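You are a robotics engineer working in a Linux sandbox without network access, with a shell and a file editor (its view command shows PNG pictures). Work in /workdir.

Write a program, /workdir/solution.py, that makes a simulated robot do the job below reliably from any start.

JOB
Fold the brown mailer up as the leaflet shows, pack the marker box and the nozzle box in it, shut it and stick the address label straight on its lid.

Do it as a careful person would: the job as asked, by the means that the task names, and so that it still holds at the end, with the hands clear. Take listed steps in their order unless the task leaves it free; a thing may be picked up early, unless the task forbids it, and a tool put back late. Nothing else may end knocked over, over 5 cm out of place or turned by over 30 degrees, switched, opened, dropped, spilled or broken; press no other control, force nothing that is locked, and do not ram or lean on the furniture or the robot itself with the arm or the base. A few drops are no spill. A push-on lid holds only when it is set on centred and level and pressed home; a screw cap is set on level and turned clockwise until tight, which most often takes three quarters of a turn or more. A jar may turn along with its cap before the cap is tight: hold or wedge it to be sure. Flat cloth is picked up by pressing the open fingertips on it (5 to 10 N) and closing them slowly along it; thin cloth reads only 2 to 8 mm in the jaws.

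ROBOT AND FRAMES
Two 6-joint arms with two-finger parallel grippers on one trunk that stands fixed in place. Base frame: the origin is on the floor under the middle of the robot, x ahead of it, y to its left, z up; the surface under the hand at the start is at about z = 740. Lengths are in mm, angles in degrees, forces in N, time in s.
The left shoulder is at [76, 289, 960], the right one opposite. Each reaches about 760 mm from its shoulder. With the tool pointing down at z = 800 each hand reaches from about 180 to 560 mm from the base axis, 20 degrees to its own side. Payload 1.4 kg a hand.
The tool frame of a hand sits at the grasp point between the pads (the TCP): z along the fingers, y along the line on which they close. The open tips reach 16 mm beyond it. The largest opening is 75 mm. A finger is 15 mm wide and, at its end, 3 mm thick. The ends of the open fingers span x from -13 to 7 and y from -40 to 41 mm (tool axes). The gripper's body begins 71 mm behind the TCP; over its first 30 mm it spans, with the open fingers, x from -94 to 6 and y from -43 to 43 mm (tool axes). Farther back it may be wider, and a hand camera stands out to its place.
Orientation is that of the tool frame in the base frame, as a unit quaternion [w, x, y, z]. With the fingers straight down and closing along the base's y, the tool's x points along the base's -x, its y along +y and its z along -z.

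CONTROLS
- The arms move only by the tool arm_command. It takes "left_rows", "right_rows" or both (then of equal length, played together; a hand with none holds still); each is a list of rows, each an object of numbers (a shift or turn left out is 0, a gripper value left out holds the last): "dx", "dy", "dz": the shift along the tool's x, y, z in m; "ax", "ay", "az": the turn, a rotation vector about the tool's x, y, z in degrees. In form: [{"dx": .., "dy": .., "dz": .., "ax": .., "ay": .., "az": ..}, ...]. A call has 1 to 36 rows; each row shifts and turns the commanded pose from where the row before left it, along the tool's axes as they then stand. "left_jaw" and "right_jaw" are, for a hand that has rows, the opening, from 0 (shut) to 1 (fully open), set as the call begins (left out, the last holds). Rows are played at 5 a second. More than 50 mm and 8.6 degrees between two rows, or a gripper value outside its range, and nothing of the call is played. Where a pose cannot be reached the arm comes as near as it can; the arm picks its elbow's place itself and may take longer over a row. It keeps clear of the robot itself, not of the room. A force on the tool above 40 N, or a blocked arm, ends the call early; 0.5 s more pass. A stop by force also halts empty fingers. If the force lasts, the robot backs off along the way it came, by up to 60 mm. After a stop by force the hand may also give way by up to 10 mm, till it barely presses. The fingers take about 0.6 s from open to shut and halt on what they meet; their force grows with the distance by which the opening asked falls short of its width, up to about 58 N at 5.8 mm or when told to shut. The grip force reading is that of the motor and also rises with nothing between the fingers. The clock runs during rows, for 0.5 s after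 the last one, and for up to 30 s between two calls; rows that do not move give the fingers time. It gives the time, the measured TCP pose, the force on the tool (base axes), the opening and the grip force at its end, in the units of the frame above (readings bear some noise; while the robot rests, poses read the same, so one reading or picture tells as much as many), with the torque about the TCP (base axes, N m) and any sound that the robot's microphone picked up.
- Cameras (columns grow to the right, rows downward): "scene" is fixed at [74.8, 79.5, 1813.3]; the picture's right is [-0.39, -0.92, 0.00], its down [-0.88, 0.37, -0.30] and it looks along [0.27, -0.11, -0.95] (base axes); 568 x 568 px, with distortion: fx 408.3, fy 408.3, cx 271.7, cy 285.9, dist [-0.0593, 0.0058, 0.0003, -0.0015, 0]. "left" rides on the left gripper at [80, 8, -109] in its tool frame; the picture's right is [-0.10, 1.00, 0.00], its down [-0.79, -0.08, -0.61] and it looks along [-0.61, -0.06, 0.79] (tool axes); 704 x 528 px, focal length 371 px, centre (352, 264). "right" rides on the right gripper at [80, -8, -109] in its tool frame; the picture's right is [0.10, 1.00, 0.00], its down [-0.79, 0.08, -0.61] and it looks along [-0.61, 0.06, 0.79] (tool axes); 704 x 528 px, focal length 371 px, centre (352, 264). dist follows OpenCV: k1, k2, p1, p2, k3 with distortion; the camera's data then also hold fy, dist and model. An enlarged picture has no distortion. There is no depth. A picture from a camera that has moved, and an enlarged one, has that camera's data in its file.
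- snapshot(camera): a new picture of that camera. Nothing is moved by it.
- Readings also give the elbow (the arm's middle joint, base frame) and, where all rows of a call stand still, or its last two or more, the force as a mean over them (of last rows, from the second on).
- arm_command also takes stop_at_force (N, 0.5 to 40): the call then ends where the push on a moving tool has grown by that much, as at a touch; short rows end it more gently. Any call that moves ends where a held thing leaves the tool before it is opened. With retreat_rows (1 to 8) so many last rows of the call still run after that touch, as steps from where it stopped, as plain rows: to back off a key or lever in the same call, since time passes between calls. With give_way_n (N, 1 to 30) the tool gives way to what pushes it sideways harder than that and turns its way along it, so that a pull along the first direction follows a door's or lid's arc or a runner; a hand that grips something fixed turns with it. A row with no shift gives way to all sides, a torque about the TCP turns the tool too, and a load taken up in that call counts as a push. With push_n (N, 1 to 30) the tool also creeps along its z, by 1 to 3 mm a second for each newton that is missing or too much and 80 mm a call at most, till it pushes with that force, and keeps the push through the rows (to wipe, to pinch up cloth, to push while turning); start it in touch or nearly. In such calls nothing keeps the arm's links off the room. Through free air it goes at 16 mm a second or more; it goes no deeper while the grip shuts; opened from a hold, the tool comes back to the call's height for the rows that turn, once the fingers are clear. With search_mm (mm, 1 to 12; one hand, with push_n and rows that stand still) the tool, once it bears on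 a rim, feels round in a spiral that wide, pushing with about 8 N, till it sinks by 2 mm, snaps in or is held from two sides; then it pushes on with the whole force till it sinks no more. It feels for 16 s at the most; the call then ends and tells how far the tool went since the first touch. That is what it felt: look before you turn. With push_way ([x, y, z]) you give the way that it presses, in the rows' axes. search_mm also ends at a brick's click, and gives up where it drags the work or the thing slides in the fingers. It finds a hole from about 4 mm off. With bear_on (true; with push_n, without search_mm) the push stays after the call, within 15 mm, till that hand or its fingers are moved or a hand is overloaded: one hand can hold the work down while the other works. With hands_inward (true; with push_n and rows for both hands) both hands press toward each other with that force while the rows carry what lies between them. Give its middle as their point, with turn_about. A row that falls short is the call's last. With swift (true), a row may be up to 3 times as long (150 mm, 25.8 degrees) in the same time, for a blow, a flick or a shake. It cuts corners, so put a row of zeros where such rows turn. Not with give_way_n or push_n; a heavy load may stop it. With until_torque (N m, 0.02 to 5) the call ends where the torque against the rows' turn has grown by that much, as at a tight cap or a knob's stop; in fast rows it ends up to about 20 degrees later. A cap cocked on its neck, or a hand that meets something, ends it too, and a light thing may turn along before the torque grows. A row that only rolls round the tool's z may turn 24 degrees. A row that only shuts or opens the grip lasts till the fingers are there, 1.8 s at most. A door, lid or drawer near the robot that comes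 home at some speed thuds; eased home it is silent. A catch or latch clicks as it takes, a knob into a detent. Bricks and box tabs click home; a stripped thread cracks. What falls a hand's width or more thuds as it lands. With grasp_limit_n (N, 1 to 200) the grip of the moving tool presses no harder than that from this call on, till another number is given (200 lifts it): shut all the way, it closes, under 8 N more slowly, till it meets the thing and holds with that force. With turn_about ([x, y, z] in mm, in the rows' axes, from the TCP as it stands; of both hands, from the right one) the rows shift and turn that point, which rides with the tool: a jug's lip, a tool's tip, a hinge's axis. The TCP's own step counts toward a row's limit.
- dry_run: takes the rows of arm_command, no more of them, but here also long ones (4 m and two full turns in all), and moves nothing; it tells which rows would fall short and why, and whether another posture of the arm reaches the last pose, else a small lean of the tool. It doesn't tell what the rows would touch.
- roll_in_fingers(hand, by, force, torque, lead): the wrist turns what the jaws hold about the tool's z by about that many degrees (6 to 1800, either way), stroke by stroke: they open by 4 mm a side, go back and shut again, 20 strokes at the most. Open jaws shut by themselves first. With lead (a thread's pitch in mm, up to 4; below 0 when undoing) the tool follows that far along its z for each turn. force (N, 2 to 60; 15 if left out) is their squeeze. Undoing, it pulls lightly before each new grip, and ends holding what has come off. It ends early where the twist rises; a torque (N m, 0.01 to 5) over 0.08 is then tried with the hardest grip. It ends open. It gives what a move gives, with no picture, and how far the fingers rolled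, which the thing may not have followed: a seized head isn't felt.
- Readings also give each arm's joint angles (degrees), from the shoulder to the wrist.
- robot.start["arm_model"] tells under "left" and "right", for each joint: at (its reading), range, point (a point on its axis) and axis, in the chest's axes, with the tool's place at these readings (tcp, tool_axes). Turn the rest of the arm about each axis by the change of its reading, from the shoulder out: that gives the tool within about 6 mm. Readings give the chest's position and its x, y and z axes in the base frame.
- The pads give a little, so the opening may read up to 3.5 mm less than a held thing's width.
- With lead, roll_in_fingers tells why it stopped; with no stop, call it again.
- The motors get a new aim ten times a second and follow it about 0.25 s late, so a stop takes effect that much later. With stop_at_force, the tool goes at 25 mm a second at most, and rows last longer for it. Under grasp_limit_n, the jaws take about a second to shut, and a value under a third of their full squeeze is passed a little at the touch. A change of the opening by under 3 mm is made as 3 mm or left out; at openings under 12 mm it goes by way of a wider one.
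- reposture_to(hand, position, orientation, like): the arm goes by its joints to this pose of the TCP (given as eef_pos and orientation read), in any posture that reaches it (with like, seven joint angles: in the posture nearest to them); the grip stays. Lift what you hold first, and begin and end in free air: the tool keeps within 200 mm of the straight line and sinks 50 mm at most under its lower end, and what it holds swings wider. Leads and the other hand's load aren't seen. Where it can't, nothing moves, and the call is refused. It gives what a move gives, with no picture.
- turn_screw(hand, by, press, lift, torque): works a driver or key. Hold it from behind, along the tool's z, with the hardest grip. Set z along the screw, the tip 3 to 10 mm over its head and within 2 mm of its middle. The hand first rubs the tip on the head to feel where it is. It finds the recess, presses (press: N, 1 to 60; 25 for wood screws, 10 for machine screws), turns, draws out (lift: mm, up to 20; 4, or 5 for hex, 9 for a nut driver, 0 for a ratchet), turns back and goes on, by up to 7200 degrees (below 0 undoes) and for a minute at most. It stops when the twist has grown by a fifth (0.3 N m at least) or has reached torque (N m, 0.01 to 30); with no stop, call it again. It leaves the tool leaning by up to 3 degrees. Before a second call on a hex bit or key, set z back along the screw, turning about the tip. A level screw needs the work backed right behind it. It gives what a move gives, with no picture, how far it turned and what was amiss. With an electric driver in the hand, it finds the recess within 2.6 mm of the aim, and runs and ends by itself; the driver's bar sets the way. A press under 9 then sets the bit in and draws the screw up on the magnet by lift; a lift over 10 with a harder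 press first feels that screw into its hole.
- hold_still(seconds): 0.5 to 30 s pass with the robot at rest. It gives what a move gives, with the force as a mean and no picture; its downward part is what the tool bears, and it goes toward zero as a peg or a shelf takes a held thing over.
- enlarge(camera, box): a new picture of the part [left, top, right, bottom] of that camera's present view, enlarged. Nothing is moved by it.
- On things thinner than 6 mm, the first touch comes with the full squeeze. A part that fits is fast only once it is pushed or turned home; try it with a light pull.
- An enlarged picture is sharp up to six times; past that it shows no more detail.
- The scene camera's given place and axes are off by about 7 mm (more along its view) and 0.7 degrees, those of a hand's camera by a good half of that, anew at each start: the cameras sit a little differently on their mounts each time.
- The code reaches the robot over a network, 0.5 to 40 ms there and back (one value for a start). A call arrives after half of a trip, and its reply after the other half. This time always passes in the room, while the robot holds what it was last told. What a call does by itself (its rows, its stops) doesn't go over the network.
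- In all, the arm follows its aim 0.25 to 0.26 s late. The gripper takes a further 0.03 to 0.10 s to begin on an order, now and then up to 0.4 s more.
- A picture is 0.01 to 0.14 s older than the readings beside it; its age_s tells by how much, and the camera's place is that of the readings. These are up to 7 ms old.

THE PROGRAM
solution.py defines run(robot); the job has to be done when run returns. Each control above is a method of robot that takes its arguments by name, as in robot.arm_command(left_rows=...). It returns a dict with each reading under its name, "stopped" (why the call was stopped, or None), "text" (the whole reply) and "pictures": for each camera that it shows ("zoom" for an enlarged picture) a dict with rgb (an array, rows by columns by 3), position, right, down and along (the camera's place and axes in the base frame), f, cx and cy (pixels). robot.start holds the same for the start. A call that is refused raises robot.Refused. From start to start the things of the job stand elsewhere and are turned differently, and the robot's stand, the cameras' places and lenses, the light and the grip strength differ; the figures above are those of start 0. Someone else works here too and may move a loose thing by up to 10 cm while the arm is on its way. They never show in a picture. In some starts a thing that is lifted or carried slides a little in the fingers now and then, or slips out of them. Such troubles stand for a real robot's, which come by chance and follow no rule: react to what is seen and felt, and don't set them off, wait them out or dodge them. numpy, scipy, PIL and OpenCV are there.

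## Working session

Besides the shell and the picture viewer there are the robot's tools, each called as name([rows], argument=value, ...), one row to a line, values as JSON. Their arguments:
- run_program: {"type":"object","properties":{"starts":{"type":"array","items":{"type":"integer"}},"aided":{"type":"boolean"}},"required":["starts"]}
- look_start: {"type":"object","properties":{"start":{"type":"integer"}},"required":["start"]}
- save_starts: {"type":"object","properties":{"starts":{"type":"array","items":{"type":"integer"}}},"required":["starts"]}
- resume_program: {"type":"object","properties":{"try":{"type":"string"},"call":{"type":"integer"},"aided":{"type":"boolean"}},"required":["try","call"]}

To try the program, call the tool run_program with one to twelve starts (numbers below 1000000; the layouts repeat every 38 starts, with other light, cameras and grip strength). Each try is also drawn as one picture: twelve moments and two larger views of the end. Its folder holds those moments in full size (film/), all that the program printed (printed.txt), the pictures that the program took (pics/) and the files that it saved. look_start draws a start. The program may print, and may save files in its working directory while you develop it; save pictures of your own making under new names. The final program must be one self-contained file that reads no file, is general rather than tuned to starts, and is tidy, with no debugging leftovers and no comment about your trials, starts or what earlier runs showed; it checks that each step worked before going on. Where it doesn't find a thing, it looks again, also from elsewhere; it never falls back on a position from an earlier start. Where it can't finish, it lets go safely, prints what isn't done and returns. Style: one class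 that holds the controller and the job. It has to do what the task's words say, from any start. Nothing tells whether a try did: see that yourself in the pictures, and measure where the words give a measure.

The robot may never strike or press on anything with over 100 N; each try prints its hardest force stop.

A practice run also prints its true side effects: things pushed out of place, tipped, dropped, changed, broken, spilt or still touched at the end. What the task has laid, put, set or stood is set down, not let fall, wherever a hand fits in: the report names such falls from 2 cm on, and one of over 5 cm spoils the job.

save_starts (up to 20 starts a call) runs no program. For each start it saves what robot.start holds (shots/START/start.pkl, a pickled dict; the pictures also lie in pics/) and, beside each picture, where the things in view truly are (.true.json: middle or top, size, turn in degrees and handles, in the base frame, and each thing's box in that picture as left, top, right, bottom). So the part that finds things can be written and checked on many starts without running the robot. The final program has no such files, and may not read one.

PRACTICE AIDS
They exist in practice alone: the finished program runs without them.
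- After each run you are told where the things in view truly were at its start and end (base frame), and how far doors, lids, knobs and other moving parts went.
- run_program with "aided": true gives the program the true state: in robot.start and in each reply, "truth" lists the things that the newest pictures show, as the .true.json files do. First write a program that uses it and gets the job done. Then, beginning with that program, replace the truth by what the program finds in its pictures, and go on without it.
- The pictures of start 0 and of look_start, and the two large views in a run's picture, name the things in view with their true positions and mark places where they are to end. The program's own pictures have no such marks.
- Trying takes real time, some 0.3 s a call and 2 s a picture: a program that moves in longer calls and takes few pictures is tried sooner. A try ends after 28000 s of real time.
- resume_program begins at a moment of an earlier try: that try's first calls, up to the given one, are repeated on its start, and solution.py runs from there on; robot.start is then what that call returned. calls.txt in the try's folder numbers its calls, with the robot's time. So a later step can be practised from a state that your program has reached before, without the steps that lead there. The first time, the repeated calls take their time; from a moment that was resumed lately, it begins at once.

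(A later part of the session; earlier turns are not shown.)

```bash
cd /workdir; cat w/job.py; cat w/lid.py
```

```text
from lid import *


class Job(Lid):
    # ---- the job

    def footing(self, M):
        """How much nearer to the table's edge than at M the mailer may stand."""
        return put(M, [(-100, -33, 0), (100, -33, 0)])[:, 0].min() - self.table[0] - 5

    def room(self, M, points):
        """Free room round these points of the mailer, were it to stand at M; what is lacking adds up."""
        P, others = put(M, points)[:, None] + 8 * Z, self.obstacles(['mailer', *BOXES * (len(self.locked) == 2)])
        gaps = np.r_[self.footing(M), np.min([box_gap(P, 0, (F, np.maximum(half, (10, 10, 14)))) for F, half in others], 0)]
        return gaps[gaps < 0].sum() or gaps.min()

    def handles(self):
        """The flaps by which the mailer can be carried, each with a side for the hand's camera."""
        if self.angles['lid'] > 45:
            return []
        ears = [(f'{h} back ear', -Y) for h in HANDS if self.angles[f'{h} back ear'] > 70 and self.angles['back wall'] < 10]
        return [('front wall', u) for u in (X, -X) if self.angles['front wall'] > 70] + ears

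    def shifts(self, M):
        """The ways in which a hand could bring the mailer to M."""
        hands = ['left'] if self.peeled else sorted(HANDS, key=lambda h: SIDE[h] * (M + self.M)[1, 3])
        ways = [('carry', M, h, *handle, lean) for lean in (10, 30, 42) for h in hands for handle in self.handles()]
        ways = ways or [('drag', M, h, turn) for h in hands for turn in (-50, -90, 0)]
        return (way for way in ways if self.rehearse(self.M, *way) > 0)

    def leeway(self, M, ways, later=()):
        """The room for the best of these ways with the mailer at M, but no more than there is for the later ones once it has slid forward."""
        room = -99
        for way in ways:
            if room < 10:
                room = max(room, self.rehearse(M, *way))
        for slid in (M @ flat(0, -12, 4, 0), M @ flat(0, -36, -4, 0)) if later else ():
            if room > -10:
                room = min(room, self.footing(slid) + 15, self.leeway(slid, later))
        return room

    def arrange(self, ways, later=()):
        """The first of these ways that is open where the mailer stands; else a way to bring it to where there is more room."""
        points = rims_of(bodies('mailer', np.eye(4), self.angles))[0, ::2]
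        here, best = self.room(self.M, points), (-14, None)
        for way in ways:
            room = self.leeway(self.M, [way], later)
            if here > -5 and room > -5 * self.shifted:
                return way
            best = max(best, (min(room + 4, 0), way), key=lambda option: option[0])
        yaws = range(-125, -49, 5) if self.handles() else [yaw_of(self.M)]
        spots = [(x, y, yaw) for x in range(335, 491, 15) for y in range(-240, 121, 15) for yaw in yaws]
        spots.sort(key=lambda p: np.linalg.norm((np.array(p) - (395, 0, -90)) * (1.5, .6, 4)))
        tried = np.zeros((1, 3))
        for spot in spots:
            if np.linalg.norm((tried - spot) * (1, .6, 3), axis=1).min() < 16 + len(tried) / 5:
                continue
            M = flat(*spot)
            room = self.room(M, points)
            if room > max(best[0], -3):
                tried = np.r_[tried, [spot]]
                if min(self.room(between(self.M, M, t), points) for t in np.linspace(0, 1, 9)) > min(0, here) - 3:
                    room = min(room, self.leeway(M, ways, later))
                    if room > best[0] and (way := next(self.shifts(M), None)):
                        best = room, way
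            if best[0] > max(0, 10 - len(tried) / 6) or len(tried) > 100:
                break
        if later and best[0] < -5:
            return self.arrange(ways)
        self.expect(best[1], 'there is no place for the mailer')
        return best[1]

    def packings(self, name):
        """The ways to pack a box with the elbow well bent, the squarest grips first."""
        grips = product((1, -1), (10, 20, 0, 30, 40, 48), (0, 14, -14, 22, -22), (0, 14, -14))
        for grip, h in product(sorted(grips, key=lambda grip: abs(grip[1] - 12) + 2 * abs(grip[2]) + 4 * abs(grip[3])), HANDS):
            postures = (self.solve(h, self.grasp(name, *grip, high)) for high in (0, 45))
            if all(q is not None and q[2] > 40 for q in postures):
                yield 'pack', name, h, grip

    def labellings(self):
        grips = [self.peeled] if self.peeled else [(end, lean, slant) for slant in (0, 20, -20) for lean in (55, 46) for end in (1, -1)]
        return [('label', *grip) for grip in grips]

    def withdraw(self):
        """Lets go, draws the hands back along their fingers and parks them."""
        for h in sorted(HANDS, key=lambda h: np.linalg.norm(self.load[h])):
            if self.loaded(h):
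                self.set_down(h)
            holding = self.jaw[h] == 0 and self.reading[h + '_width'] > .2 and not self.peeled
            if holding:
                self.grip(h, min(75, self.reading[h + '_width'] + 14))
            if holding or self.load[h].any() or self.clearance(h, self.goal[h], self.jaw[h]) < 10:
                back, home = -self.meant(h)[:3, 2], unit(put(inv(self.M), self.arm[h].points[1]) - self.meant(h)[:3, 3])
                ways = (way for way in unit([back + .5 * Z, Z, Z + home, home]) if self.rehearse(self.M, 'lift', h, 60, way) > -99)
                for way in islice(ways, 1):
                    self.lift(h, 60, way)
        for h in sorted(HANDS, key=lambda h: -self.tool(h)[2, 3]):
            self.park(h)

    def steps(self):
        """The steps that are not done: the name of each, the hinges that it turns, and the ways to do it."""
        angle, both = self.angles, ('right', 'left')
        if not self.locked:
            if ears := [h for h in both if angle[f'{h} back ear'] < 72]:
                yield f'fold the {ears[0]} back ear', [f'{h} back ear' for h in ears], [('back_ear', h) for h in ears]
            if angle['front wall'] < 20:
                yield 'prise up the front wall', ['front wall'], [('prise', h, lean, slope) for slope in (44, 28) for lean in (10, 28) for h in both]
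            if angle['front wall'] < 72:
                yield 'raise the front wall', ['front wall'], [('front_wall', h) for h in both]
            for h in both:
                if angle[f'{h} front ear'] < 72:
                    yield f'fold the {h} front ear', [f'{h} front ear', 'front wall'], [('front_ear', h, g) for g in (h, OTHER[h])]
            if angle['back wall'] < 38:
                yield 'raise the back wall', ['back wall'], [('back_wall', h) for h in both]
        for count in range(len(self.locked), 2):
            hinges = [f'{h} {name}' for h in HANDS if h not in self.locked for name in ('outer wall', 'wall top', 'inner wall')]
            yield f"lock the {('first', 'second')[count]} side wall", ['back wall'] + hinges, [('side_wall', h) for h in HANDS if h not in self.locked]
        for name in BOXES:
            if name not in self.packed:
                yield f'pack the {name}', [], islice(self.packings(name), 8)
        if angle['lid'] < 60:
            wings = [f'{h} wing' for h in HANDS]
            for h in both:
                if angle[f'{h} wing'] < 82:
                    yield f'fold the {h} wing', wings, [('wing', h)]
            if angle['tuck flap'] < 25:
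                yield 'crease the tuck flap', ['tuck flap'] + wings, [('crease', h) for h in both]
            yield 'shut the lid', ['lid', 'tuck flap'] + wings, [('shut', h) for h in both]
        elif angle['lid'] < 85:
            yield 'press the lid home', ['lid'], [('press', h, turn) for turn in (-50, 0, -90) for h in HANDS[:1 if self.peeled else 2]]
        if not self.labelled:
            yield 'stick the label on', ['lid'], self.labellings()
        if not self.dabbed:
            yield 'press the label down', ['lid'], [('dab', h) for h in HANDS]

    def prepare(self):
        for h in HANDS:
            self.park(h)
        self.discover('mailer', 'leaflet')
        for h in HANDS:
            self.park(h)
        self.calibrate()
        self.discover('leaflet', 'label', *BOXES, 'board', least=2)
        self.where['feeder'] = self.where['label']

    def refind(self, name):
        """Looks all over the table for a box or the label that is not where it was."""
        self.discover(name, least=1)
        if name == 'label':
            self.where['feeder'] = self.where['label']
            return
        M = self.where[name]
        on = [(np.abs(put(inv(F), M[:3, 3])[:2]) < half).all() for F, half in ((self.M, (85, 55)), (self.where['board'], (110, 85)))]
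        M[2, 3] = TABLE + 10 + (2 * MID + 20 * len(self.packed) if on[0] else 8 * on[1])

    def overlook(self, point):
        """Brings the left hand's camera over a point of the mailer."""
        for q in self.vantages('left', put(self.M, point), 1, (260, 380)):
            self.travel('left', (self.tool('left', q), FREE), 75)

    def inspect(self, hinges):
        """Looks at what a step has done: from close by if the mailer is shut or hard to make out, and all over the table if it has gone."""
        if self.angles['lid'] >= 60:
            self.overlook(SPOT)
            self.look('lid')
        angles = self.angles
        if angles['lid'] < 60:
            self.look(*hinges)
        for search in (lambda: self.overlook(60 * Z), lambda: self.discover('mailer', least=1)):
            if self.share < .55:
                self.angles = angles
                search()
                self.look(*hinges)
        if self.dabbed:
            spot = put(self.M, SPOT)
            fit = self.find(self.views('mailer'), 'label', spot[:2], (60, 60), spot[2])
            self.straight = bool(fit) and gap(fit.M, self.M @ pose(SPOT))[0] < 15 and abs(fit.M[:3, 0] @ self.M[:3, 1]) < np.sin(np.radians(5))
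        self.park('left')

    def attempt(self, name, action, *arguments):
        """Tells whether an action went through."""
        try:
            action(*arguments)
            return True
        except RuntimeError as trouble:
            print(f'Trouble while trying to {name}: {trouble}.')
            return False

    def let_go(self):
        self.expect(any(self.attempt('withdraw', self.withdraw) for _ in range(3)), 'the hands cannot be withdrawn')

    def step(self, name, hinges, ways):
        """Tries a step, or the shift of the mailer that has to go before it. Tells which action was tried."""
        ways = list(ways)
        self.expect(ways, f'there is no way to {name}')
        action, *arguments = self.arrange(ways, self.labellings() if ways[0][0] == 'shut' else ())
        done = self.attempt(name, getattr(self, action), *arguments)
        self.shifted = action in ('carry', 'drag')
        self.let_go()
        self.attempt('look at the mailer', self.inspect, [] if self.shifted else hinges)
        if not done and (action == 'pack' or action == 'label' and not (self.peeled or self.labelled)):
            self.refind(arguments[0] if action == 'pack' else 'label')
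        return action

    def work(self):
        tries = Counter()
        while step := next(self.steps(), None):
            self.expect(max((n for (name, _), n in tries.items() if name == step[0]), default=0) < 5, f'five tries to {step[0]} have failed')
            tries[step[0], self.step(*step)] += 1

    def run(self):
        if not (any(self.attempt('find the things', self.prepare) for _ in range(2)) and self.attempt('finish the job', self.work)):
            self.attempt('let go', self.let_go)
        left = [step[0] for step in self.steps()] or ['get the label straight on the lid'] * (not self.straight)
        print(f"Not done: {', '.join(left)}." if left else 'The mailer is folded, packed, shut and labelled.')
from ops import *


class Lid(Ops):
    def grasp(self, name, end, lean, skew, side, high=0):
        """A pose with the fingers on the long sides of a box."""
        camera = rot(Z * skew) @ self.where[name][:3, 0] * end
        R = tilt(camera, (-camera, lean), (np.cross(Z, camera), side))
        return pose(self.where[name][:3, 3] + (high - 4 + abs(side) / 3) * Z, R)

    def pack(self, name, h, grip):
        """Takes a box by its long sides and lays it in the mailer, on what is there already."""
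        self.allow('board', *BOXES)
        self.travel(h, (self.grasp(name, *grip) @ pose([20, 0, -90]), FREE), 75)
        self.locate(name, [h])
        source, above = self.where[name], self.grasp(name, *grip, 45)
        for high in (25, 0):
            self.move(h, [(self.grasp(name, *grip, high), FREE)], 8 + high / 2)
            self.expect(np.linalg.norm(self.lag(h)) < 11, f'the {h} hand does not get to the {name}')
            if high:
                self.settle(h, 1.5)
        self.pinch(h, name, 20, 38)
        try:
            self.stow(name, h, above, grip[1], abs(grip[3]))
        except RuntimeError:
            self.where[name] = source
            if self.loaded(h) and not self.dry:
                self.lift(h, 70)
                self.travel(h, (above, FREE))
            raise
        self.locate(name, [h])
        corners = put(inv(self.M), corners_of(self.parts(name)))
        self.expect((np.abs(corners[:, :2] - [0, 3]) < [80, 49]).all(), f'the {name} does not lie in the middle of the mailer')
        del self.where[name]
        self.packed += (name,)

    def loaded(self, h):
        """Whether the hand holds a box."""
        return self.jaw[h] == 0 and self.reading[h + '_width'] > 38

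    def stow(self, name, h, above, lean, side):
        """Carries the box in the hand over the side wall and sets it down."""
        u, floor = SIDE[h] * X, 2 * MID + 20 * len(self.packed)
        R = rot(X * 7) @ tilt(u, (-u, lean))
        middle = R @ put(inv(self.tool(h)), self.where[name][:3, 3])

        def way(x, y, z, press=0):
            return self.place(x * u + y * Y + (z + side / 2) * Z - middle, R, -press * Z)

        def carry(*waypoints):
            self.move(h, waypoints)
            self.expect(self.loaded(h), f'the {name} has slipped out')

        carry((above, FREE))
        carry(way(190, -20, 95))
        self.look()
        self.allow('mailer', 'board', *BOXES)
        carry(way(190, -20, 95), way(0, -12, 92))
        self.settle(h, 1.5)
        self.move(h, [way(0, -2, floor + 24), way(0, -2, floor + 12, 2)], 8)
        self.expect(self.lag(h)[2] > -7, f'the {name} does not go down into the mailer')
        self.grip(h, min(75, self.reading[h + '_width'] + 12))
        self.move(h, [way(0, -10, 75), way(20, -16, 110)], 10)
        self.where[name] = self.M @ pose([0, -2, floor + 10])

    def set_down(self, h):
        """Lowers the box in the hand till it rests on something."""
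        G = self.meant(h)
        for z in np.arange(G[2, 3], 4, -8):
            if self.lag(h)[2] > -5:
                self.move(h, [self.place([*G[:2, 3], z], G[:3, :3])])

    def wing(self, h):
        """Pushes a wing of the upright lid round from behind as far as it goes, while the other hand holds the tray down."""
        u, name = SIDE[h] * X, f'{h} wing'
        rest = np.clip(self.angles[name], 0, 75)

        def way(a, push=0, off=0, high=0):
            along, behind = rot(-SIDE[h] * a * Z) @ u, rot(-SIDE[h] * a * Z) @ Y
            p = 82.3 * u + (56.4 - 1.5 * push * behind[1]) * Y + (112 + high) * Z + 40 * along + (6 + off) * behind
            R = tilt(heading(-90 - 20 * SIDE[h]), (Y, np.interp(a, (0, 75, 150), (-10, 10, 46))), (-u, 52))
            return self.place(p, R, -push * behind)

        self.hold(OTHER[h], -10 * u - 5 * Y + 43 * Z, 0, 35, 15, -68)
        self.travel(h, way(rest, off=16, high=20), 0)
        self.verify()
        self.move(h, [way(rest, off=10)], 8)
        self.settle(h, 1.5)
        self.move(h, [way(rest, 1)] + [way(a, 3 if 50 < a < 120 else 4) for a in np.linspace(rest + 10, 155, 11)], 6)
        self.wait(13)
        self.move(h, [way(a, 4 * (a - 80) / 75) for a in (140, 120, 100, 80)] + [way(80, off=20)], 10)
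        self.angles[name] = 92.

    def crease(self, h, top=75):
        """Pinches the tuck flap and turns it forward."""
        u, rest = SIDE[h] * X, np.clip(self.angles['tuck flap'], 0, 30)

        def way(t, back=0, press=0):
            F = folded(np.eye(4), {'back wall': 90, 'tuck flap': t})['tuck flap']
            R = F[:3, :3] @ frame(rot(Z * -SIDE[h] * 35) @ -Y, u)
            return self.place(put(F, 40 * u + (231 + 18) * Y + MID * Z) - back * R[:, 2], R, press * (-Z - .3 * Y))

        self.travel(h, way(rest, 60), 36)
        self.verify()
        self.move(h, [way(rest, 50)])
        self.settle(h, 1.5)
        self.move(h, [way(rest)], 10)
        self.pinch(h, 'tuck flap', 30)
        self.move(h, [way(t, 0, 6) for t in np.linspace(rest, top, 9)], turn=4)
        self.wait(8)
        self.angles['tuck flap'] = rest = .65 * (top - 13)
        self.move(h, [way(t, 0, 6 * (t - rest) / (top - rest)) for t in np.linspace(top, rest, 4)[1:]])
        self.grip(h, 26)
        self.move(h, [way(rest, 60)])

    def shut(self, h):
        """Combs the tuck flap down, takes it and the lid between the fingers, steers it behind the front wall and presses the lid home."""
        u, rest = SIDE[h] * X, self.angles['tuck flap']

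        def comb(t, push=0, high=0):
            lid = np.interp(t, (45, 70, 90, 125), (0, 6, 6, 0))
            F = folded(np.eye(4), {'back wall': 90, 'lid': lid, 'tuck flap': t})['tuck flap']
            R = tilt(u, (-u, 30), (Y, np.interp(t, (37, 125), (12, 0))))
            return self.finger(put(F, 20 * u + (231 + 44) * Y) + high * Z, R, -Y, 66, push * F[:3, 2])

        def corner(lid, press, lean, depth=36, sway=0):
            F = folded(np.eye(4), {'back wall': 90, 'lid': lid})['lid']
            R = tilt(u, (-u, np.interp(lid, (0, 60), (30, 15))), (Y, lean))
            return self.finger(put(F, (20 + sway) * u + (231 - depth) * Y), R, Y, self.jaw[h], np.interp(lid, (0, 15, 25), (0, 1.5, 0)) * F[:3, 2] - press * Z)

        self.travel(h, comb(rest - 26, high=30), 66)
        self.verify()
        self.move(h, [comb(rest - 26)], 10)
        self.settle(h, 1.5)
        for angles in np.array_split(np.linspace(rest - 14, 115, 9), 3):
            self.move(h, [comb(t, np.interp(t, (rest, 100), (0, 3.5))) for t in angles], 8)
        self.jaw[h] = 38
        self.move(h, [corner(0, 4, -8)], 6, grasp_limit_n=200)
        for angles in ((8, 16), (25, 36), (48, 60), (70,)):
            self.move(h, [corner(a, np.interp(a, (15, 30, 50), (5, 3, 2)), .65 * a - 8) for a in angles], 15, 8)
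        self.jaw[h] = 42
        for sway in (0, 7, -7, 0):
            self.move(h, [corner(74, 3.5, 32, 32, sway)], 15, 8)
            if self.lag(h)[2] > -7:
                break
        self.expect(self.lag(h)[2] > -7, 'the lid is stuck on its way down')
        for a, self.jaw[h], lean in ((76, 50, 24), (78, 60, 16), (80, 72, 10)):
            self.move(h, [corner(a, 3.5, lean, 32)], 15, 8)
        self.move(h, [corner(a, press, 6, 28) for a, press in ((86, 4), (90, 8), (90, 14))], 5)
        self.wait(8)
        self.lift(h, 50)
        self.angles.update({'lid': 90., 'tuck flap': 90.})

    def press(self, h, turn):
        """Presses a lid that has risen a little home again."""
        self.hold(h, (0, -35, 63 + 1.6 * (90 - self.angles['lid'])), 60, 12, 4, turn)
        G = self.meant(h)
        G[2, 3] = 66
        self.bear(h, G, -14 * Z)
        self.wait(8)
        self.angles.update({'lid': 90., 'tuck flap': 90.})

    def label(self, *grip):
        if not self.peeled:
            self.take_label('right', *grip)
        self.lay_label('right', *grip)

    def take_label(self, h, end, lean, slant):
        """Peels the label off its feeder by its free end."""
        def way(y, z):
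            return self.where['label'] @ pose(y * Y + z * Z + swung(Y, lean, self.jaw[h] / 2), tilt(end * X, (Y, lean)) @ rot(Y * slant)), FREE

        self.allow('label', 'feeder')
        self.jaw[h] = 40
        self.travel(h, way(-60, 40))
        self.locate('label', ['scene', h])
        self.move(h, [way(-53, 5), way(-46, -14)], 10)
        self.settle(h)
        self.move(h, [way(-30, -14), way(-29, 2), way(-21, 4)], 3)
        for self.jaw[h] in (27, 14):
            self.move(h, [way(-21, 4)], 4)
        self.jaw[h] = 0
        self.move(h, [way(-21, 4)] * 4, 2, grasp_limit_n=6)
        self.pinch(h, 'label', 6, .2)
        self.move(h, [way(.23 * n - 21, .64 * n) for n in (20, 35, 50, 64)] + [way(-6, 80), way(-30, 110)], 4)
        self.expect(self.reading[h + '_width'] > .2, 'the label has slipped out')
        self.peeled = end, lean, slant

    def lay_label(self, h, end, lean, slant):
        """Rolls the label onto the lid, far end first, and lets go of it while the other hand presses that end on."""
        g, R = OTHER[h], tilt(end * X, (Y, lean - 9)) @ rot(Y * slant)

        def way(n, high=0, back=0):
            return self.place(SPOT + [0, .34 * n - 23 - back, .75 * n + high] + swung(Y, lean - 9, self.jaw[h] / 2), R)

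        self.allow('mailer')
        self.travel(h, way(67, 55))
        self.travel(g, self.touch(g, -20, 28, 85), 0)
        self.verify()
        self.move(h, [way(67, 45), way(67, 12)], 8)
        self.settle(h)
        self.move(h, [way(n) for n in (64, 45, 25, 8)], 4)
        self.labelled = True
        self.move(g, [self.touch(g, 0, 25, 12)])
        self.settle(g)
        self.move(g, [self.touch(g, 0, 25, 2), self.touch(g, 0, 25, 0, 8)], 6)
        self.jaw[h], self.peeled = 14, None
        self.move(h, [way(8)] * 2)
        self.move(h, [way(8, 3, 50), way(8, 50, 50)], 5)

    def touch(self, h, x, y, high, force=0):
        """A waypoint on or over the label on the lid."""
        return self.place(SPOT + [x, y, 1.5 + high], tilt(SIDE[h] * X, (-SIDE[h] * X, 28)), -force * Z)

    def dab(self, h):
        """Presses all of the label down."""
        self.travel(h, self.touch(h, -13, 27, 45), 12)
        self.verify()
        for y in (27, 0, -27):
            for x in (-13, 13):
                self.move(h, [self.touch(h, x, y, *how) for how in ((14,), (2,), (0, 8), (0, 8), (2,), (14,))], 8)
        self.dabbed = True
```

```bash
cd /workdir; cat w/ctl.py; cat w/dev.py
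```

```text
from geo import *


class Ctl:
    def __init__(self, robot):
        self.robot, self.reading, self.heard = robot, robot.start, ''
        self.dry = None                                          # in a rehearsal: what may be touched, and the least room so far
        chest = pose(self.reading['chest position'], np.array(self.reading['chest axes']).T)
        self.arm = {h: arm_of(self.reading['arm_model'][h], chest) for h in HANDS}
        self.offset = {h: np.zeros(6) for h in HANDS}            # what the joint readings lack
        self.stand = np.eye(4)                                   # how the trunk truly stands
        self.mount = {c: np.zeros(6) for c in (*HANDS, 'scene')}  # error in the pose of each camera
        self.jaw = {h: 75. for h in HANDS}
        self.aim, self.sent, self.goal, self.way, self.load = {}, {}, {}, {}, {}
        self.adrift = {h: False for h in HANDS}
        for h in HANDS:
            self.anchor(h)
        self.lens = {c: self.view(c, self.reading['pictures'][c]) for c in self.mount}
        self.where, self.angles = {}, {n: 0. for n in PANELS}
        self.share = 0.                                          # how much of the mailer's outline the last look has found
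        self.locked, self.packed = (), ()
        self.shifted = self.labelled = self.dabbed = self.straight = False
        self.peeled = None                                       # the grip in which the right hand holds the label
        self.table = 160, 1100                                   # its front and back edge
        self.random = np.random.default_rng(0)

    # ---- readings

    @property
    def M(self):
        return self.where['mailer']

    def call(self, name, **arguments):
        try:
            reply = getattr(self.robot, name)(**arguments)
        except self.robot.Refused as refusal:
            raise RuntimeError(f'the robot refused: {refusal}') from None
        if 'left_eef_pos' in reply:
            self.reading = reply
            self.heard += ' '.join(re.findall(r'heard: (.*)', reply['text']))
        return reply

    def expect(self, fact, trouble):
        if not (fact or self.dry):
            raise RuntimeError(trouble)

    def read(self, h):
        w, *v = self.reading[h + '_orientation']
        return pose(self.reading[h + '_eef_pos'], Rotation.from_quat([*v, w]).as_matrix()) @ TIP

    def joints(self, h):
        if self.dry:
            return self.goal[h]
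        return ik(self.arm[h], self.read(h), np.delete(self.reading[h + '_joint angles'], 2), -5)[0] - PLAY * self.way[h]

    def tool(self, h, q=None):
        """Where the fingertips truly are at these joint readings (the present ones if left out)."""
        return self.stand @ fk(self.arm[h], (self.joints(h) if q is None else q) + self.offset[h])

    def meant(self, h):
        """The pose that the hand was last sent to, in the mailer's frame."""
        return inv(self.M) @ self.tool(h, self.goal[h])

    def at(self, h):
        return inv(self.M) @ self.tool(h)

    def lag(self, h):
        return (self.meant(h) - self.at(h))[:3, 3]

    def anchor(self, h):
        self.aim[h], self.way[h], self.load[h] = self.read(h), np.zeros(6), FREE
        self.goal[h] = self.sent[h] = self.joints(h)

    # ---- planning

    def solve(self, h, G, q=None):
        """Joint readings that put the fingertips at G, or None."""
        for seed in (self.goal[h], HOME) if q is None else (q,):
            q, short = ik(self.arm[h], inv(self.stand) @ G, seed + self.offset[h])
            if short < 3:
                return q - self.offset[h]
        return None

    def spheres(self, h, q, jaw):
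        centres, radii = bulk(self.arm[h], q + self.offset[h], jaw)
        return put(self.stand, centres), radii

    def parts(self, *names):
        return [part for name in names if name in self.where for part in bodies(name, self.where[name], self.angles)]

    def apart(self, h, centres, radii, postures):
        """Free room between spheres of an arm and the rest of the robot, its other arm being as `postures` say."""
        g = OTHER[h]
        others, sizes = self.spheres(g, postures[g], self.jaw[g])
        room = (np.linalg.norm(centres[..., None, :] - others, axis=-1) - sizes - radii[:, None]).min((-1, -2))
        return np.minimum(room + 10 * (postures is self.sent), box_gap(centres, radii, PLATFORM))

    def clearance(self, h, q, jaw, touching=()):
        """Free room round the arm in each posture; `touching` names what it may come close to, or its 'fingers'."""
        centres, radii = self.spheres(h, q, jaw)
        if 'fingers' in touching:
            centres, radii = np.delete(centres, FINGERS, -2), np.delete(radii, FINGERS)
        room = self.apart(h, centres, radii, self.goal)
        if 'table' not in touching:
            room = np.minimum(room, (centres[..., 2] - radii).min(-1) - TABLE)
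        for box in self.obstacles(touching):
            room = np.minimum(room, box_gap(centres, radii, box))
        return room

    def obstacles(self, but):
        return [(F @ body.centre, body.half) for F, body in self.parts(*(name for name in self.where if name not in but))]

    def rehearse(self, M, action, *arguments):
        """The least room that the arms would have for an action with the mailer at M; nothing moves."""
        ghost = copy.copy(self)
        for name in ('where', 'angles', 'goal', 'sent', 'way', 'load', 'jaw'):
            setattr(ghost, name, dict(getattr(self, name)))
        ghost.where['mailer'], ghost.dry = M, SimpleNamespace(touching=('table', 'mailer'), room=99)
        try:
            getattr(ghost, action)(*arguments)
        except RuntimeError:
            return -99
        return ghost.dry.room

    def allow(self, *names):
        """Tells a rehearsal which things the hands may come close to from now on."""
        if self.dry:
            self.dry.touching = 'table', *names

    def route(self, h, end, jaw):
        """Postures from the present one to `end` that keep clear of everything known."""
        start = self.goal[h]
        need = min(20, *(self.clearance(h, np.array([start, end]), jaw) - 2))
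        t = np.linspace(0, 1, 31)
        bumps = np.sin(np.pi * t[:, None] * [1, 2, 3])
        line = start + t[:, None] * (end - start)
        wanted = np.minimum(20, need + 150 * np.minimum(t, 1 - t))
        if (self.clearance(h, line, jaw) > wanted - 1).all():
            return line
        low, high = self.arm[h].range.T + np.array([[3], [-3]]) - self.offset[h]
        best = np.zeros((3, 6))
        for attempt in range(40):
            tries = best + self.random.normal(size=(24, 3, 6)) * np.array([[12], [7], [4]]) * self.random.random((24, 1, 1))
            tries[0] = best
            paths = np.clip(line + bumps @ tries, np.minimum(low, line), np.maximum(high, line))
            lack = np.maximum(wanted - self.clearance(h, paths, jaw), 0)
            pick = np.argmin(lack.sum(1) + lack.max(1) + .02 * np.abs(tries).sum((1, 2)))
            best = tries[pick]
            if lack[pick].max() < (1 if attempt < 25 else 8):
                return paths[pick]
        raise RuntimeError(f'no clear way for the {h} hand')

    # ---- moving

    def place(self, p, R, force=O, moment=O):
        """A waypoint given in the mailer's frame: fingertip pose, and the force and moment to exert there."""
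        return self.M @ pose(p, R), np.r_[self.M[:3, :3] @ force, self.M[:3, :3] @ moment]

    def rows(self, h, poses):
        """Rows that take the hand's aim through the poses, and for each row the pose that it heads for."""
        rows, heads = [], []
        for k, B in enumerate(poses):
            A = self.aim[h]
            far, turn = gap(A @ inv(TIP), B @ inv(TIP))
            n = int(max(far / 44, turn / 8)) + 1
            if len(rows) + n > 36:
                break
            for i in range(1, n + 1):
                G = between(A, B, i / n)
                D = TIP @ inv(self.aim[h]) @ G @ inv(TIP)
                rows.append(dict(zip(('dx', 'dy', 'dz', 'ax', 'ay', 'az'), map(float, [*D[:3, 3] / 1000, *rotvec(D[:3, :3])]))))
                heads.append(k)
                self.aim[h] = G
        return rows, heads

    def play(self, h, postures, **options):
        """Sends the hand through the postures. A flap that parts from the fingers only interrupts it."""
        if self.dry:
            self.sent[h] = postures[-1]
            return
        poses, g = list(fk(self.arm[h], np.array(postures))), OTHER[h]
        for _ in range(12):
            rows, heads = self.rows(h, poses)
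            reply = self.call('arm_command', **{h + '_rows': rows, h + '_jaw': self.jaw[h] / 75}, **options)
            stopped = reply['stopped'] or ''
            if 'left the tool' in stopped:
                held = self.aim[g]
                for hand in HANDS:
                    self.aim[hand], self.adrift[hand] = self.read(hand), True
                self.call('arm_command', **{g + '_rows': self.rows(g, [held])[0]})
                row = re.search(r'row (\d+)', stopped)
                poses = poses[heads[min(int(row[1]), len(heads)) - 1] if row else 0:]
            elif stopped or 'out of reach' in reply['text']:
                break
            else:
                poses = poses[heads[-1] + 1:]
                if not poses:
                    self.sent[h] = postures[-1]
                    return
        for hand in HANDS if stopped else (h,):
            self.anchor(hand)
            self.adrift[hand] = True
        raise RuntimeError(f"the {h} arm was stopped: {stopped or 'out of reach'}")

    def follow(self, h, path, firm=False, **options):
        """Plays (posture, load) pairs, leading each joint by what the load and its friction hold back.
        If `firm`, the lead against friction keeps its direction, so that a hand that presses on something goes on pressing."""
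        arm, postures = self.arm[h], []
        gives, strain = map(np.array, zip(*(yielding(arm, q, load) for q, load in [(self.goal[h], self.load[h]), *path])))
        last, *leads = np.array([self.goal[h], *(q for q, _ in path)]) + gives / np.maximum(strain, 1)[:, None]
        for lead in leads:
            self.way[h] = np.clip(self.way[h] + (lead - last) / .1 * (not firm), -1, 1)
            postures.append(lead + DEAD * self.way[h])
            last = lead
        self.goal[h], self.load[h] = path[-1]
        if self.dry:
            self.dry.room = min(self.dry.room, self.clearance(h, np.array([q for q, _ in path]), self.jaw[h], self.dry.touching).min(),
                                self.apart(h, *self.spheres(h, np.array(postures), self.jaw[h]), self.sent).min(), 100 * (1.2 - strain.max()))
        self.play(h, postures, **options)

    def move(self, h, waypoints, step=20, turn=6, **options):
        """Straight lines through the waypoints, at most `step` mm and `turn` degrees a row."""
        q, load, path = self.goal[h], self.load[h], []
        A = self.tool(h, q)
        for B, wanted in waypoints:
            far, angle = gap(A, B)
            change = np.linalg.norm((wanted - load) * [1, 1, 1, .01, .01, .01])
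            n = int(max(far / step, angle / turn, change / step * 5) - .01) + 1
            for i in range(1, n + 1):
                q = self.solve(h, between(A, B, i / n), q)
                if q is None:
                    raise RuntimeError(f'the {h} hand cannot reach {B[:3, 3].round()}')
                path.append((q, load + (wanted - load) * i / n))
            A, load = B, wanted
        self.follow(h, path, **options)

    def travel(self, h, waypoint, jaw=None):
        """Goes to a pose through free air, round whatever is in the way."""
        end = self.solve(h, waypoint[0])
        if end is None:
            raise RuntimeError(f'the {h} hand cannot reach {waypoint[0][:3, 3].round()}')
        jaw = self.jaw[h] if jaw is None else jaw
        path = np.array([end, end]) if self.dry else self.route(h, end, max(jaw, self.jaw[h]))
        run = np.r_[0, np.cumsum(np.abs(np.diff(path, axis=0) * [1.5, 1.3, 1.3, 1, 1, .8]).max(1))] + np.linspace(0, 1e-6, len(path))
        marks = np.linspace(0, run[-1], int(run[-1] / 6) + 2)[1:]
        self.jaw[h] = jaw
        self.follow(h, [(q, FREE) for q in np.array([np.interp(marks, run, joint) for joint in path.T]).T])
        if self.adrift[h] and not self.dry:
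            self.realign(h)

    def realign(self, h):
        """After a stop the robot's aim is not quite known: names it outright."""
        G = self.aim[h] @ inv(TIP)
        self.call('reposture_to', hand=h, position=G[:3, 3].tolist(), orientation=np.roll(Rotation.from_matrix(G[:3, :3]).as_quat(), 1).tolist())
        self.adrift[h] = False

    def grip(self, h, jaw, limit=200):
        self.jaw[h] = jaw
        self.play(h, [self.sent[h]] * 4, grasp_limit_n=limit)
        return self.reading[h + '_width']

    def settle(self, h, within=1.):
        """Nudges the joints past their friction till the fingertips are where they were sent."""
        for _ in range(4):
            q = self.joints(h)
            if gap(self.tool(h, q), self.tool(h, self.goal[h]))[0] < within:
                return
            error = self.goal[h] - q
            moving = np.abs(error) > .04
            taut = (self.sent[h] - q) * np.sign(error) > .7 * DEAD
            self.way[h] = np.where(moving, np.sign(error), self.way[h])
            self.play(h, [np.where(moving, np.where(taut, self.sent[h] + error, self.goal[h] + .8 * DEAD * np.sign(error)), self.sent[h])])

    def wait(self, seconds):
        if not self.dry:
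            self.call('hold_still', seconds=seconds)

    def lift(self, h, by=40, way=Z):
        """Takes the load off, then draws the hand away."""
        G = self.meant(h)
        self.move(h, [self.place(G[:3, 3] + way * d, G[:3, :3]) for d in (2, by)])

    def park(self, h):
        """Takes the hand out of the way, farther where it would hide the mailer from the scene camera."""
        g, eye = SIDE[h], self.lens['scene'].C[:3, 3]
        x, y = self.M[:2, 3] if 'mailer' in self.where else (400, 0)
        rays = unit(np.array([(x + a, y + b, TABLE + 30) for a in range(-100, 201, 50) for b in range(-150, 151, 50)]) - eye)
        options = []
        for cost, p, camera in ((0, [290, -g * 400, 930], [-1, -g * .7, 0]), (.1, [120, -g * 520, 960], [-1, g * .3, 0])):
            G = pose(p, tilt(unit(camera)))
            centres, radii = self.spheres(h, self.solve(h, G, HOME), 75)
            hidden = (np.linalg.norm(np.cross((centres - eye)[:, None], rays), axis=-1) < 1.2 * radii[:, None]).any(0)
            options.append((cost + hidden.mean(), G))
        G = min(options, key=lambda option: option[0])[1]
        if gap(G, self.tool(h, self.goal[h]))[0] > 30:
            self.travel(h, (G, FREE))
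        if self.jaw[h] < 75 and not (self.peeled and h == 'right'):
            self.grip(h, 75)
import os, pickle, sys, time, traceback
from geo import *
np.set_printoptions(precision=1,suppress=True,linewidth=170)
def short(n): return ''.join(w[0] for w in n.split()) if 'wing' not in n and n!='lid' else n.replace('left ','l').replace('right ','r')
class Dev:
    share=1; peeled=None; dabbed=straight=shifted=False; n=0; truth={}; T0=None; tries=2; limit=1500; verbose=False; until=None
    def log(s,*a):
        if not s.dry:
            with open('log.txt','a') as f: print(*a,file=f)
    def call(s,name,**k):
        try: r=super().call(name,**k)
        except Exception as e: s.n+=1; s.log('  REFUSED',s.n,name,str(e)[:200]); raise
        s.n+=1
        extra=[l for l in r.get('text','').split('\n') if not l.startswith(('time','left_','right_','chest','left joints','right joints','stops so far'))]
        if extra and name in('arm_command','hold_still','reposture_to'): s.log('  >>',s.n,' | '.join(extra)[:200])
        if name in('snapshot','enlarge'): s.truth={**s.truth,**{t['name'].replace('brown mailer ','').replace('lid wing','wing'):t for t in r.get('truth',[])}}
        return r
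    def true(s,name='brown mailer',dy=0):
        t=s.truth.get(name)
        if t is None or s.T0 is None: return None
        return s.T0@flat(*t['centre'][:2],t['yaw']+dy,t['centre'][2])
    def err(s,M,name='brown mailer',dy=0):
        T=s.true(name,dy)
        if T is None: return '?'
        E=inv(T)@M; return '(%.0f,%.0f,%.1f)'%(*E[:2,3],(yaw_of(E)+90)%180-90)+(' tilt %d'%s.truth[name]['tilt'] if s.truth[name]['tilt'] else '')
    def views(s,name,*a,**k):
        s.V=super().views(name,*a,**k); return s.V
    def fit(s,*a,**k):
        f=super().fit(*a,**k); s.fits=getattr(s,'fits',[])[-3:]+['%.2f/%d'%(f.share,f.met)]; return f
    def keep(s,tag,name=None):
        os.makedirs('ov',exist_ok=True)
        if s.V: cv2.imwrite(f'ov/{s.n}.jpg',np.hstack([overlay(s,v,name,size=400,tag=f'{s.n} {tag} {v.camera}') for v in s.V])[...,::-1])
        V=[SimpleNamespace(**{**vars(v),'rgb':cv2.imencode('.jpg',v.rgb,[1,95])[1],'hidden':cv2.imencode('.png',v.hidden)[1]}) for v in s.V]
        pickle.dump(dict(V=V,truth=s.truth,T0=s.T0,before=s.before,where=s.where,angles=s.angles,tag=tag),open(f'ov/{s.n}.pkl','wb'))
    def look(s,*hinges):
        if s.dry: return 0
        s.truth={}; s.fits=[]; s.before=(dict(s.where),dict(s.angles),hinges); t=time.process_time(); d=super().look(*hinges); tag=sys._getframe(1).f_code.co_name
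        if tag=='verify': tag=sys._getframe(2).f_code.co_name
        if tag=='inspect': tag='step'
        A=' '.join('%s %d/%d'%(short(n),s.angles[n],t['now']) for n,t in s.truth.items() if n in s.angles and 'now' in t and (n in hinges or abs(t['now']-s.angles[n])>5))
        A+=''.join(' %s %d/?'%(short(n),s.angles[n]) for n in hinges if n not in s.truth)
        s.log('  look',s.n,tag,''.join(v.camera[0] for v in s.V),'moved %.0f'%d,'M(%d,%d,%d)'%(*s.M[:2,3],yaw_of(s.M)),'err',s.err(s.M),*s.fits,A,'%.1fs'%(time.process_time()-t)); s.keep(tag,'mailer'); return d
    def locate(s,name,cameras):
        if s.dry: return
        s.truth={}; s.fits=[]; s.before=(dict(s.where),dict(s.angles),())
        try: super().locate(name,cameras)
        finally:
            s.log('  locate',s.n,name,''.join(v.camera[0] for v in s.V),'moved %.0f %.0f'%gap(s.before[0][name],s.where[name]),'err',s.err(s.where[name],*(('address label',0) if name=='label' else (name,90))),*s.fits); s.keep('locate',name)
    def grip(s,h,*a,**k):
        w=super().grip(h,*a,**k)
        if a[0]==0 or s.spy: s.log('  grip',s.n,h[0],a[0],'->',w,s.peek(h) if sys._getframe(1).f_code.co_name in s.spy else '')
        return w
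    spy=()
    def peek(s,h):
        if s.dry: return ''
        s.truth={}; c=corners_of(s.parts('mailer')); v=s.shoot('scene',put(s.M,np.array([[x,y,z] for x in(-150,150) for y in(-80,120) for z in(0,100)])))
        os.makedirs('pk',exist_ok=True); cv2.imwrite(f'pk/{s.n}.jpg',v.rgb[...,::-1])
        A=' '.join('%s=%d'%(short(n),t['now']) for n,t in s.truth.items() if n in s.angles and 'now' in t and abs(t['now']-s.angles[n])>2.5)
        for d in HANDS:
            N=[f'{d} {n}' for n in('outer wall','wall top','inner wall')]
            if all(n in s.truth for n in N) and s.truth[N[2]]['now']>60:
                a={n:s.truth[n]['now'] for n in N}; P=put(folded(np.eye(4),a)[N[2]],[SIDE[d]*230.7,0,MID]); A+=' [%.1f %.1f %.1f tab x%.1f z%.1f]'%(*a.values(),abs(P[0]),P[2])
        T=s.true(); 
        if T is None: return A
        E=inv(s.M)@T; return 'z%.1f | %s M(%.0f,%.0f,%.0f;%.1f,%d)'%(s.at(h)[2,3],A,*E[:2,3],E[2,3]-(inv(s.M)@s.T0@flat(400,0,0,741))[2,3],yaw_of(E),s.truth['brown mailer']['tilt'])
    def move(s,h,*a,**k):
        super().move(h,*a,**k)
        if s.verbose and not s.dry:
            f=sys._getframe(1); s.log('    ',s.n,f.f_code.co_name,f.f_lineno,h[0],'at',s.at(h)[:3,3],'lag',(s.meant(h)-s.at(h))[:3,3],'w',s.reading[h+'_width'],'lead %.1f'%np.abs(s.sent[h]-s.joints(h)).max(),s.peek(h) if f.f_code.co_name in s.spy else '')
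    def travel(s,h,*a,**k):
        super().travel(h,*a,**k)
        if 'travel' in s.spy and not s.dry: s.log('    ',s.n,'travel',sys._getframe(1).f_code.co_name,h[0],s.peek(h))
    def calibrate(s):
        super().calibrate(); t=s.truth.get('brown mailer')
        if t: s.T0=s.M@inv(flat(*t['centre'][:2],t['yaw']))
        s.log('cal',s.n,'M',s.M[:2,3],round(yaw_of(s.M)),'table',np.array(s.table),'res',np.sort(np.linalg.norm(s.res[36:-8].reshape(-1,6),axis=1))[[-1,-2,-3,-10]],len(s.res[36:-8])//6,'tips',np.abs(s.res[-8:]).max().round(1))
    def adjust(s,*a):
        s.res=super().adjust(*a); return s.res
    def discover(s,*names,**k):
        s.V=[]; s.before=(dict(s.where),dict(s.angles),())
        try: super().discover(*names,**k)
        finally:
            s.log('discover',s.n,*[f"{short(n)} {s.where[n][:2,3].round()} {yaw_of(s.where[n]):.0f} "+(s.err(s.where[n],*(('address label',0) if n=='label' else (n,90))) if n in('label',*BOXES) else '') for n in names if n in s.where]); s.keep('discover')
    def find(s,views,*a,**k):
        s.V=views; return super().find(views,*a,**k)
    def arrange(s,*a):
        t0=time.process_time(); w=super().arrange(*a)
        s.log('  way',*[('(%d,%d,%d)'%(*x[:2,3],round(yaw_of(x))) if isinstance(x,np.ndarray) and x.ndim==2 else x) for x in w],'%.0fs'%(time.process_time()-t0)); return w
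    def withdraw(s):
        e=sys.exc_info()[1]; super().withdraw()
    def expect(s,fact,trouble):
        if not fact: s.log('  !!',s.n,trouble)
        super().expect(fact,trouble)
    def work(s):
        tries=[]
        while step:=next(s.steps(),None):
            s.mark(step[0])
            if time.time()-s.began>s.limit or (s.until and s.until in step[0]): s.log('STOP'); return
            tries.append((step[0],s.step(*step)))
            if tries.count(tries[-1])>=s.tries+(tries[-1][1] in('carry','drag')) and (next(s.steps(),None) or [0])[0]==step[0]: s.mark('GAVE UP'); return
        s.mark('DONE' if s.straight else 'DONE but crooked'); s.log('  label',s.true('address label') is not None and (inv(s.true())@s.true('address label'))[:3,3], s.true('address label') is not None and round(yaw_of(inv(s.true())@s.true('address label')),1))
    def save(s):
        os.makedirs('st',exist_ok=True); pickle.dump({k:v for k,v in s.__dict__.items() if k not in('robot','V','reading')},open(f'st/{s.n}.pkl','wb'))
    def mark(s,tag): s.wait(.5); s.save(); s.log('==',s.n,tag,'t=%d real=%d cpu=%d'%(s.reading['time'],time.time()-s.began,time.process_time()))
    @classmethod
    def resume(c,robot,run,n):
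        s=c.__new__(c); s.__dict__=pickle.load(open(f'/workdir/runs/{run}/st/{n}.pkl','rb')); s.robot=robot; s.reading=robot.start; s.began=time.time()
        for k in('tries','limit','verbose','until','spy'): s.__dict__.pop(k,None)
        return s
    @classmethod
    def main(c,robot,run=None,n=None):
        import contextlib
        if run: s=c.resume(robot,run,n)
        else: s=c(robot); s.began=time.time()
        class Out:
            def write(o,t):
                if t.strip(): s.log('  PRINT',t.strip())
            def flush(o): pass
        with contextlib.redirect_stdout(Out()):
            try:
                if not run: s.prepare()
                s.work()
            except Exception: s.log(traceback.format_exc()[-900:])
def overlay(s,v,name=None,M=None,angles=None,size=None,tag=''):
    im=v.rgb.copy(); im[cv2.morphologyEx(v.hidden,cv2.MORPH_GRADIENT,np.ones((2,2),'u1'))>0]=(255,0,255)
    for nm in ([name] if name else s.where):
        if nm not in s.where: continue
        parts=bodies(nm,s.where[nm] if M is None else M,angles or s.angles); l,i,o=s.contour(v,parts)
        for u in project(v,rims_of(parts)[l,i])[0]: cv2.circle(im,(u*8).round().astype(int).tolist(),10,(0,255,0),-1,cv2.LINE_AA,3)
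    if size: im=cv2.resize(im,(int(size*im.shape[1]/im.shape[0]),size),interpolation=cv2.INTER_AREA)
    cv2.putText(im,tag,(3,14),0,.5,(255,255,0),1); return im
def sheet(ims,cols,out='/tmp/m.png'):
    h=max(i.shape[0] for i in ims); w=max(i.shape[1] for i in ims); W=np.zeros((h*((len(ims)-1)//cols+1),w*cols,3),'u1')
    for k,i in enumerate(ims): W[k//cols*h:k//cols*h+i.shape[0],k%cols*w:k%cols*w+i.shape[1]]=i
    cv2.imwrite(out,W[...,::-1])
def load(path):
    D=pickle.load(open(path,'rb'))
    for v in D['V']: v.rgb=cv2.imdecode(v.rgb,1); v.hidden=cv2.imdecode(v.hidden,0)
    return D
```

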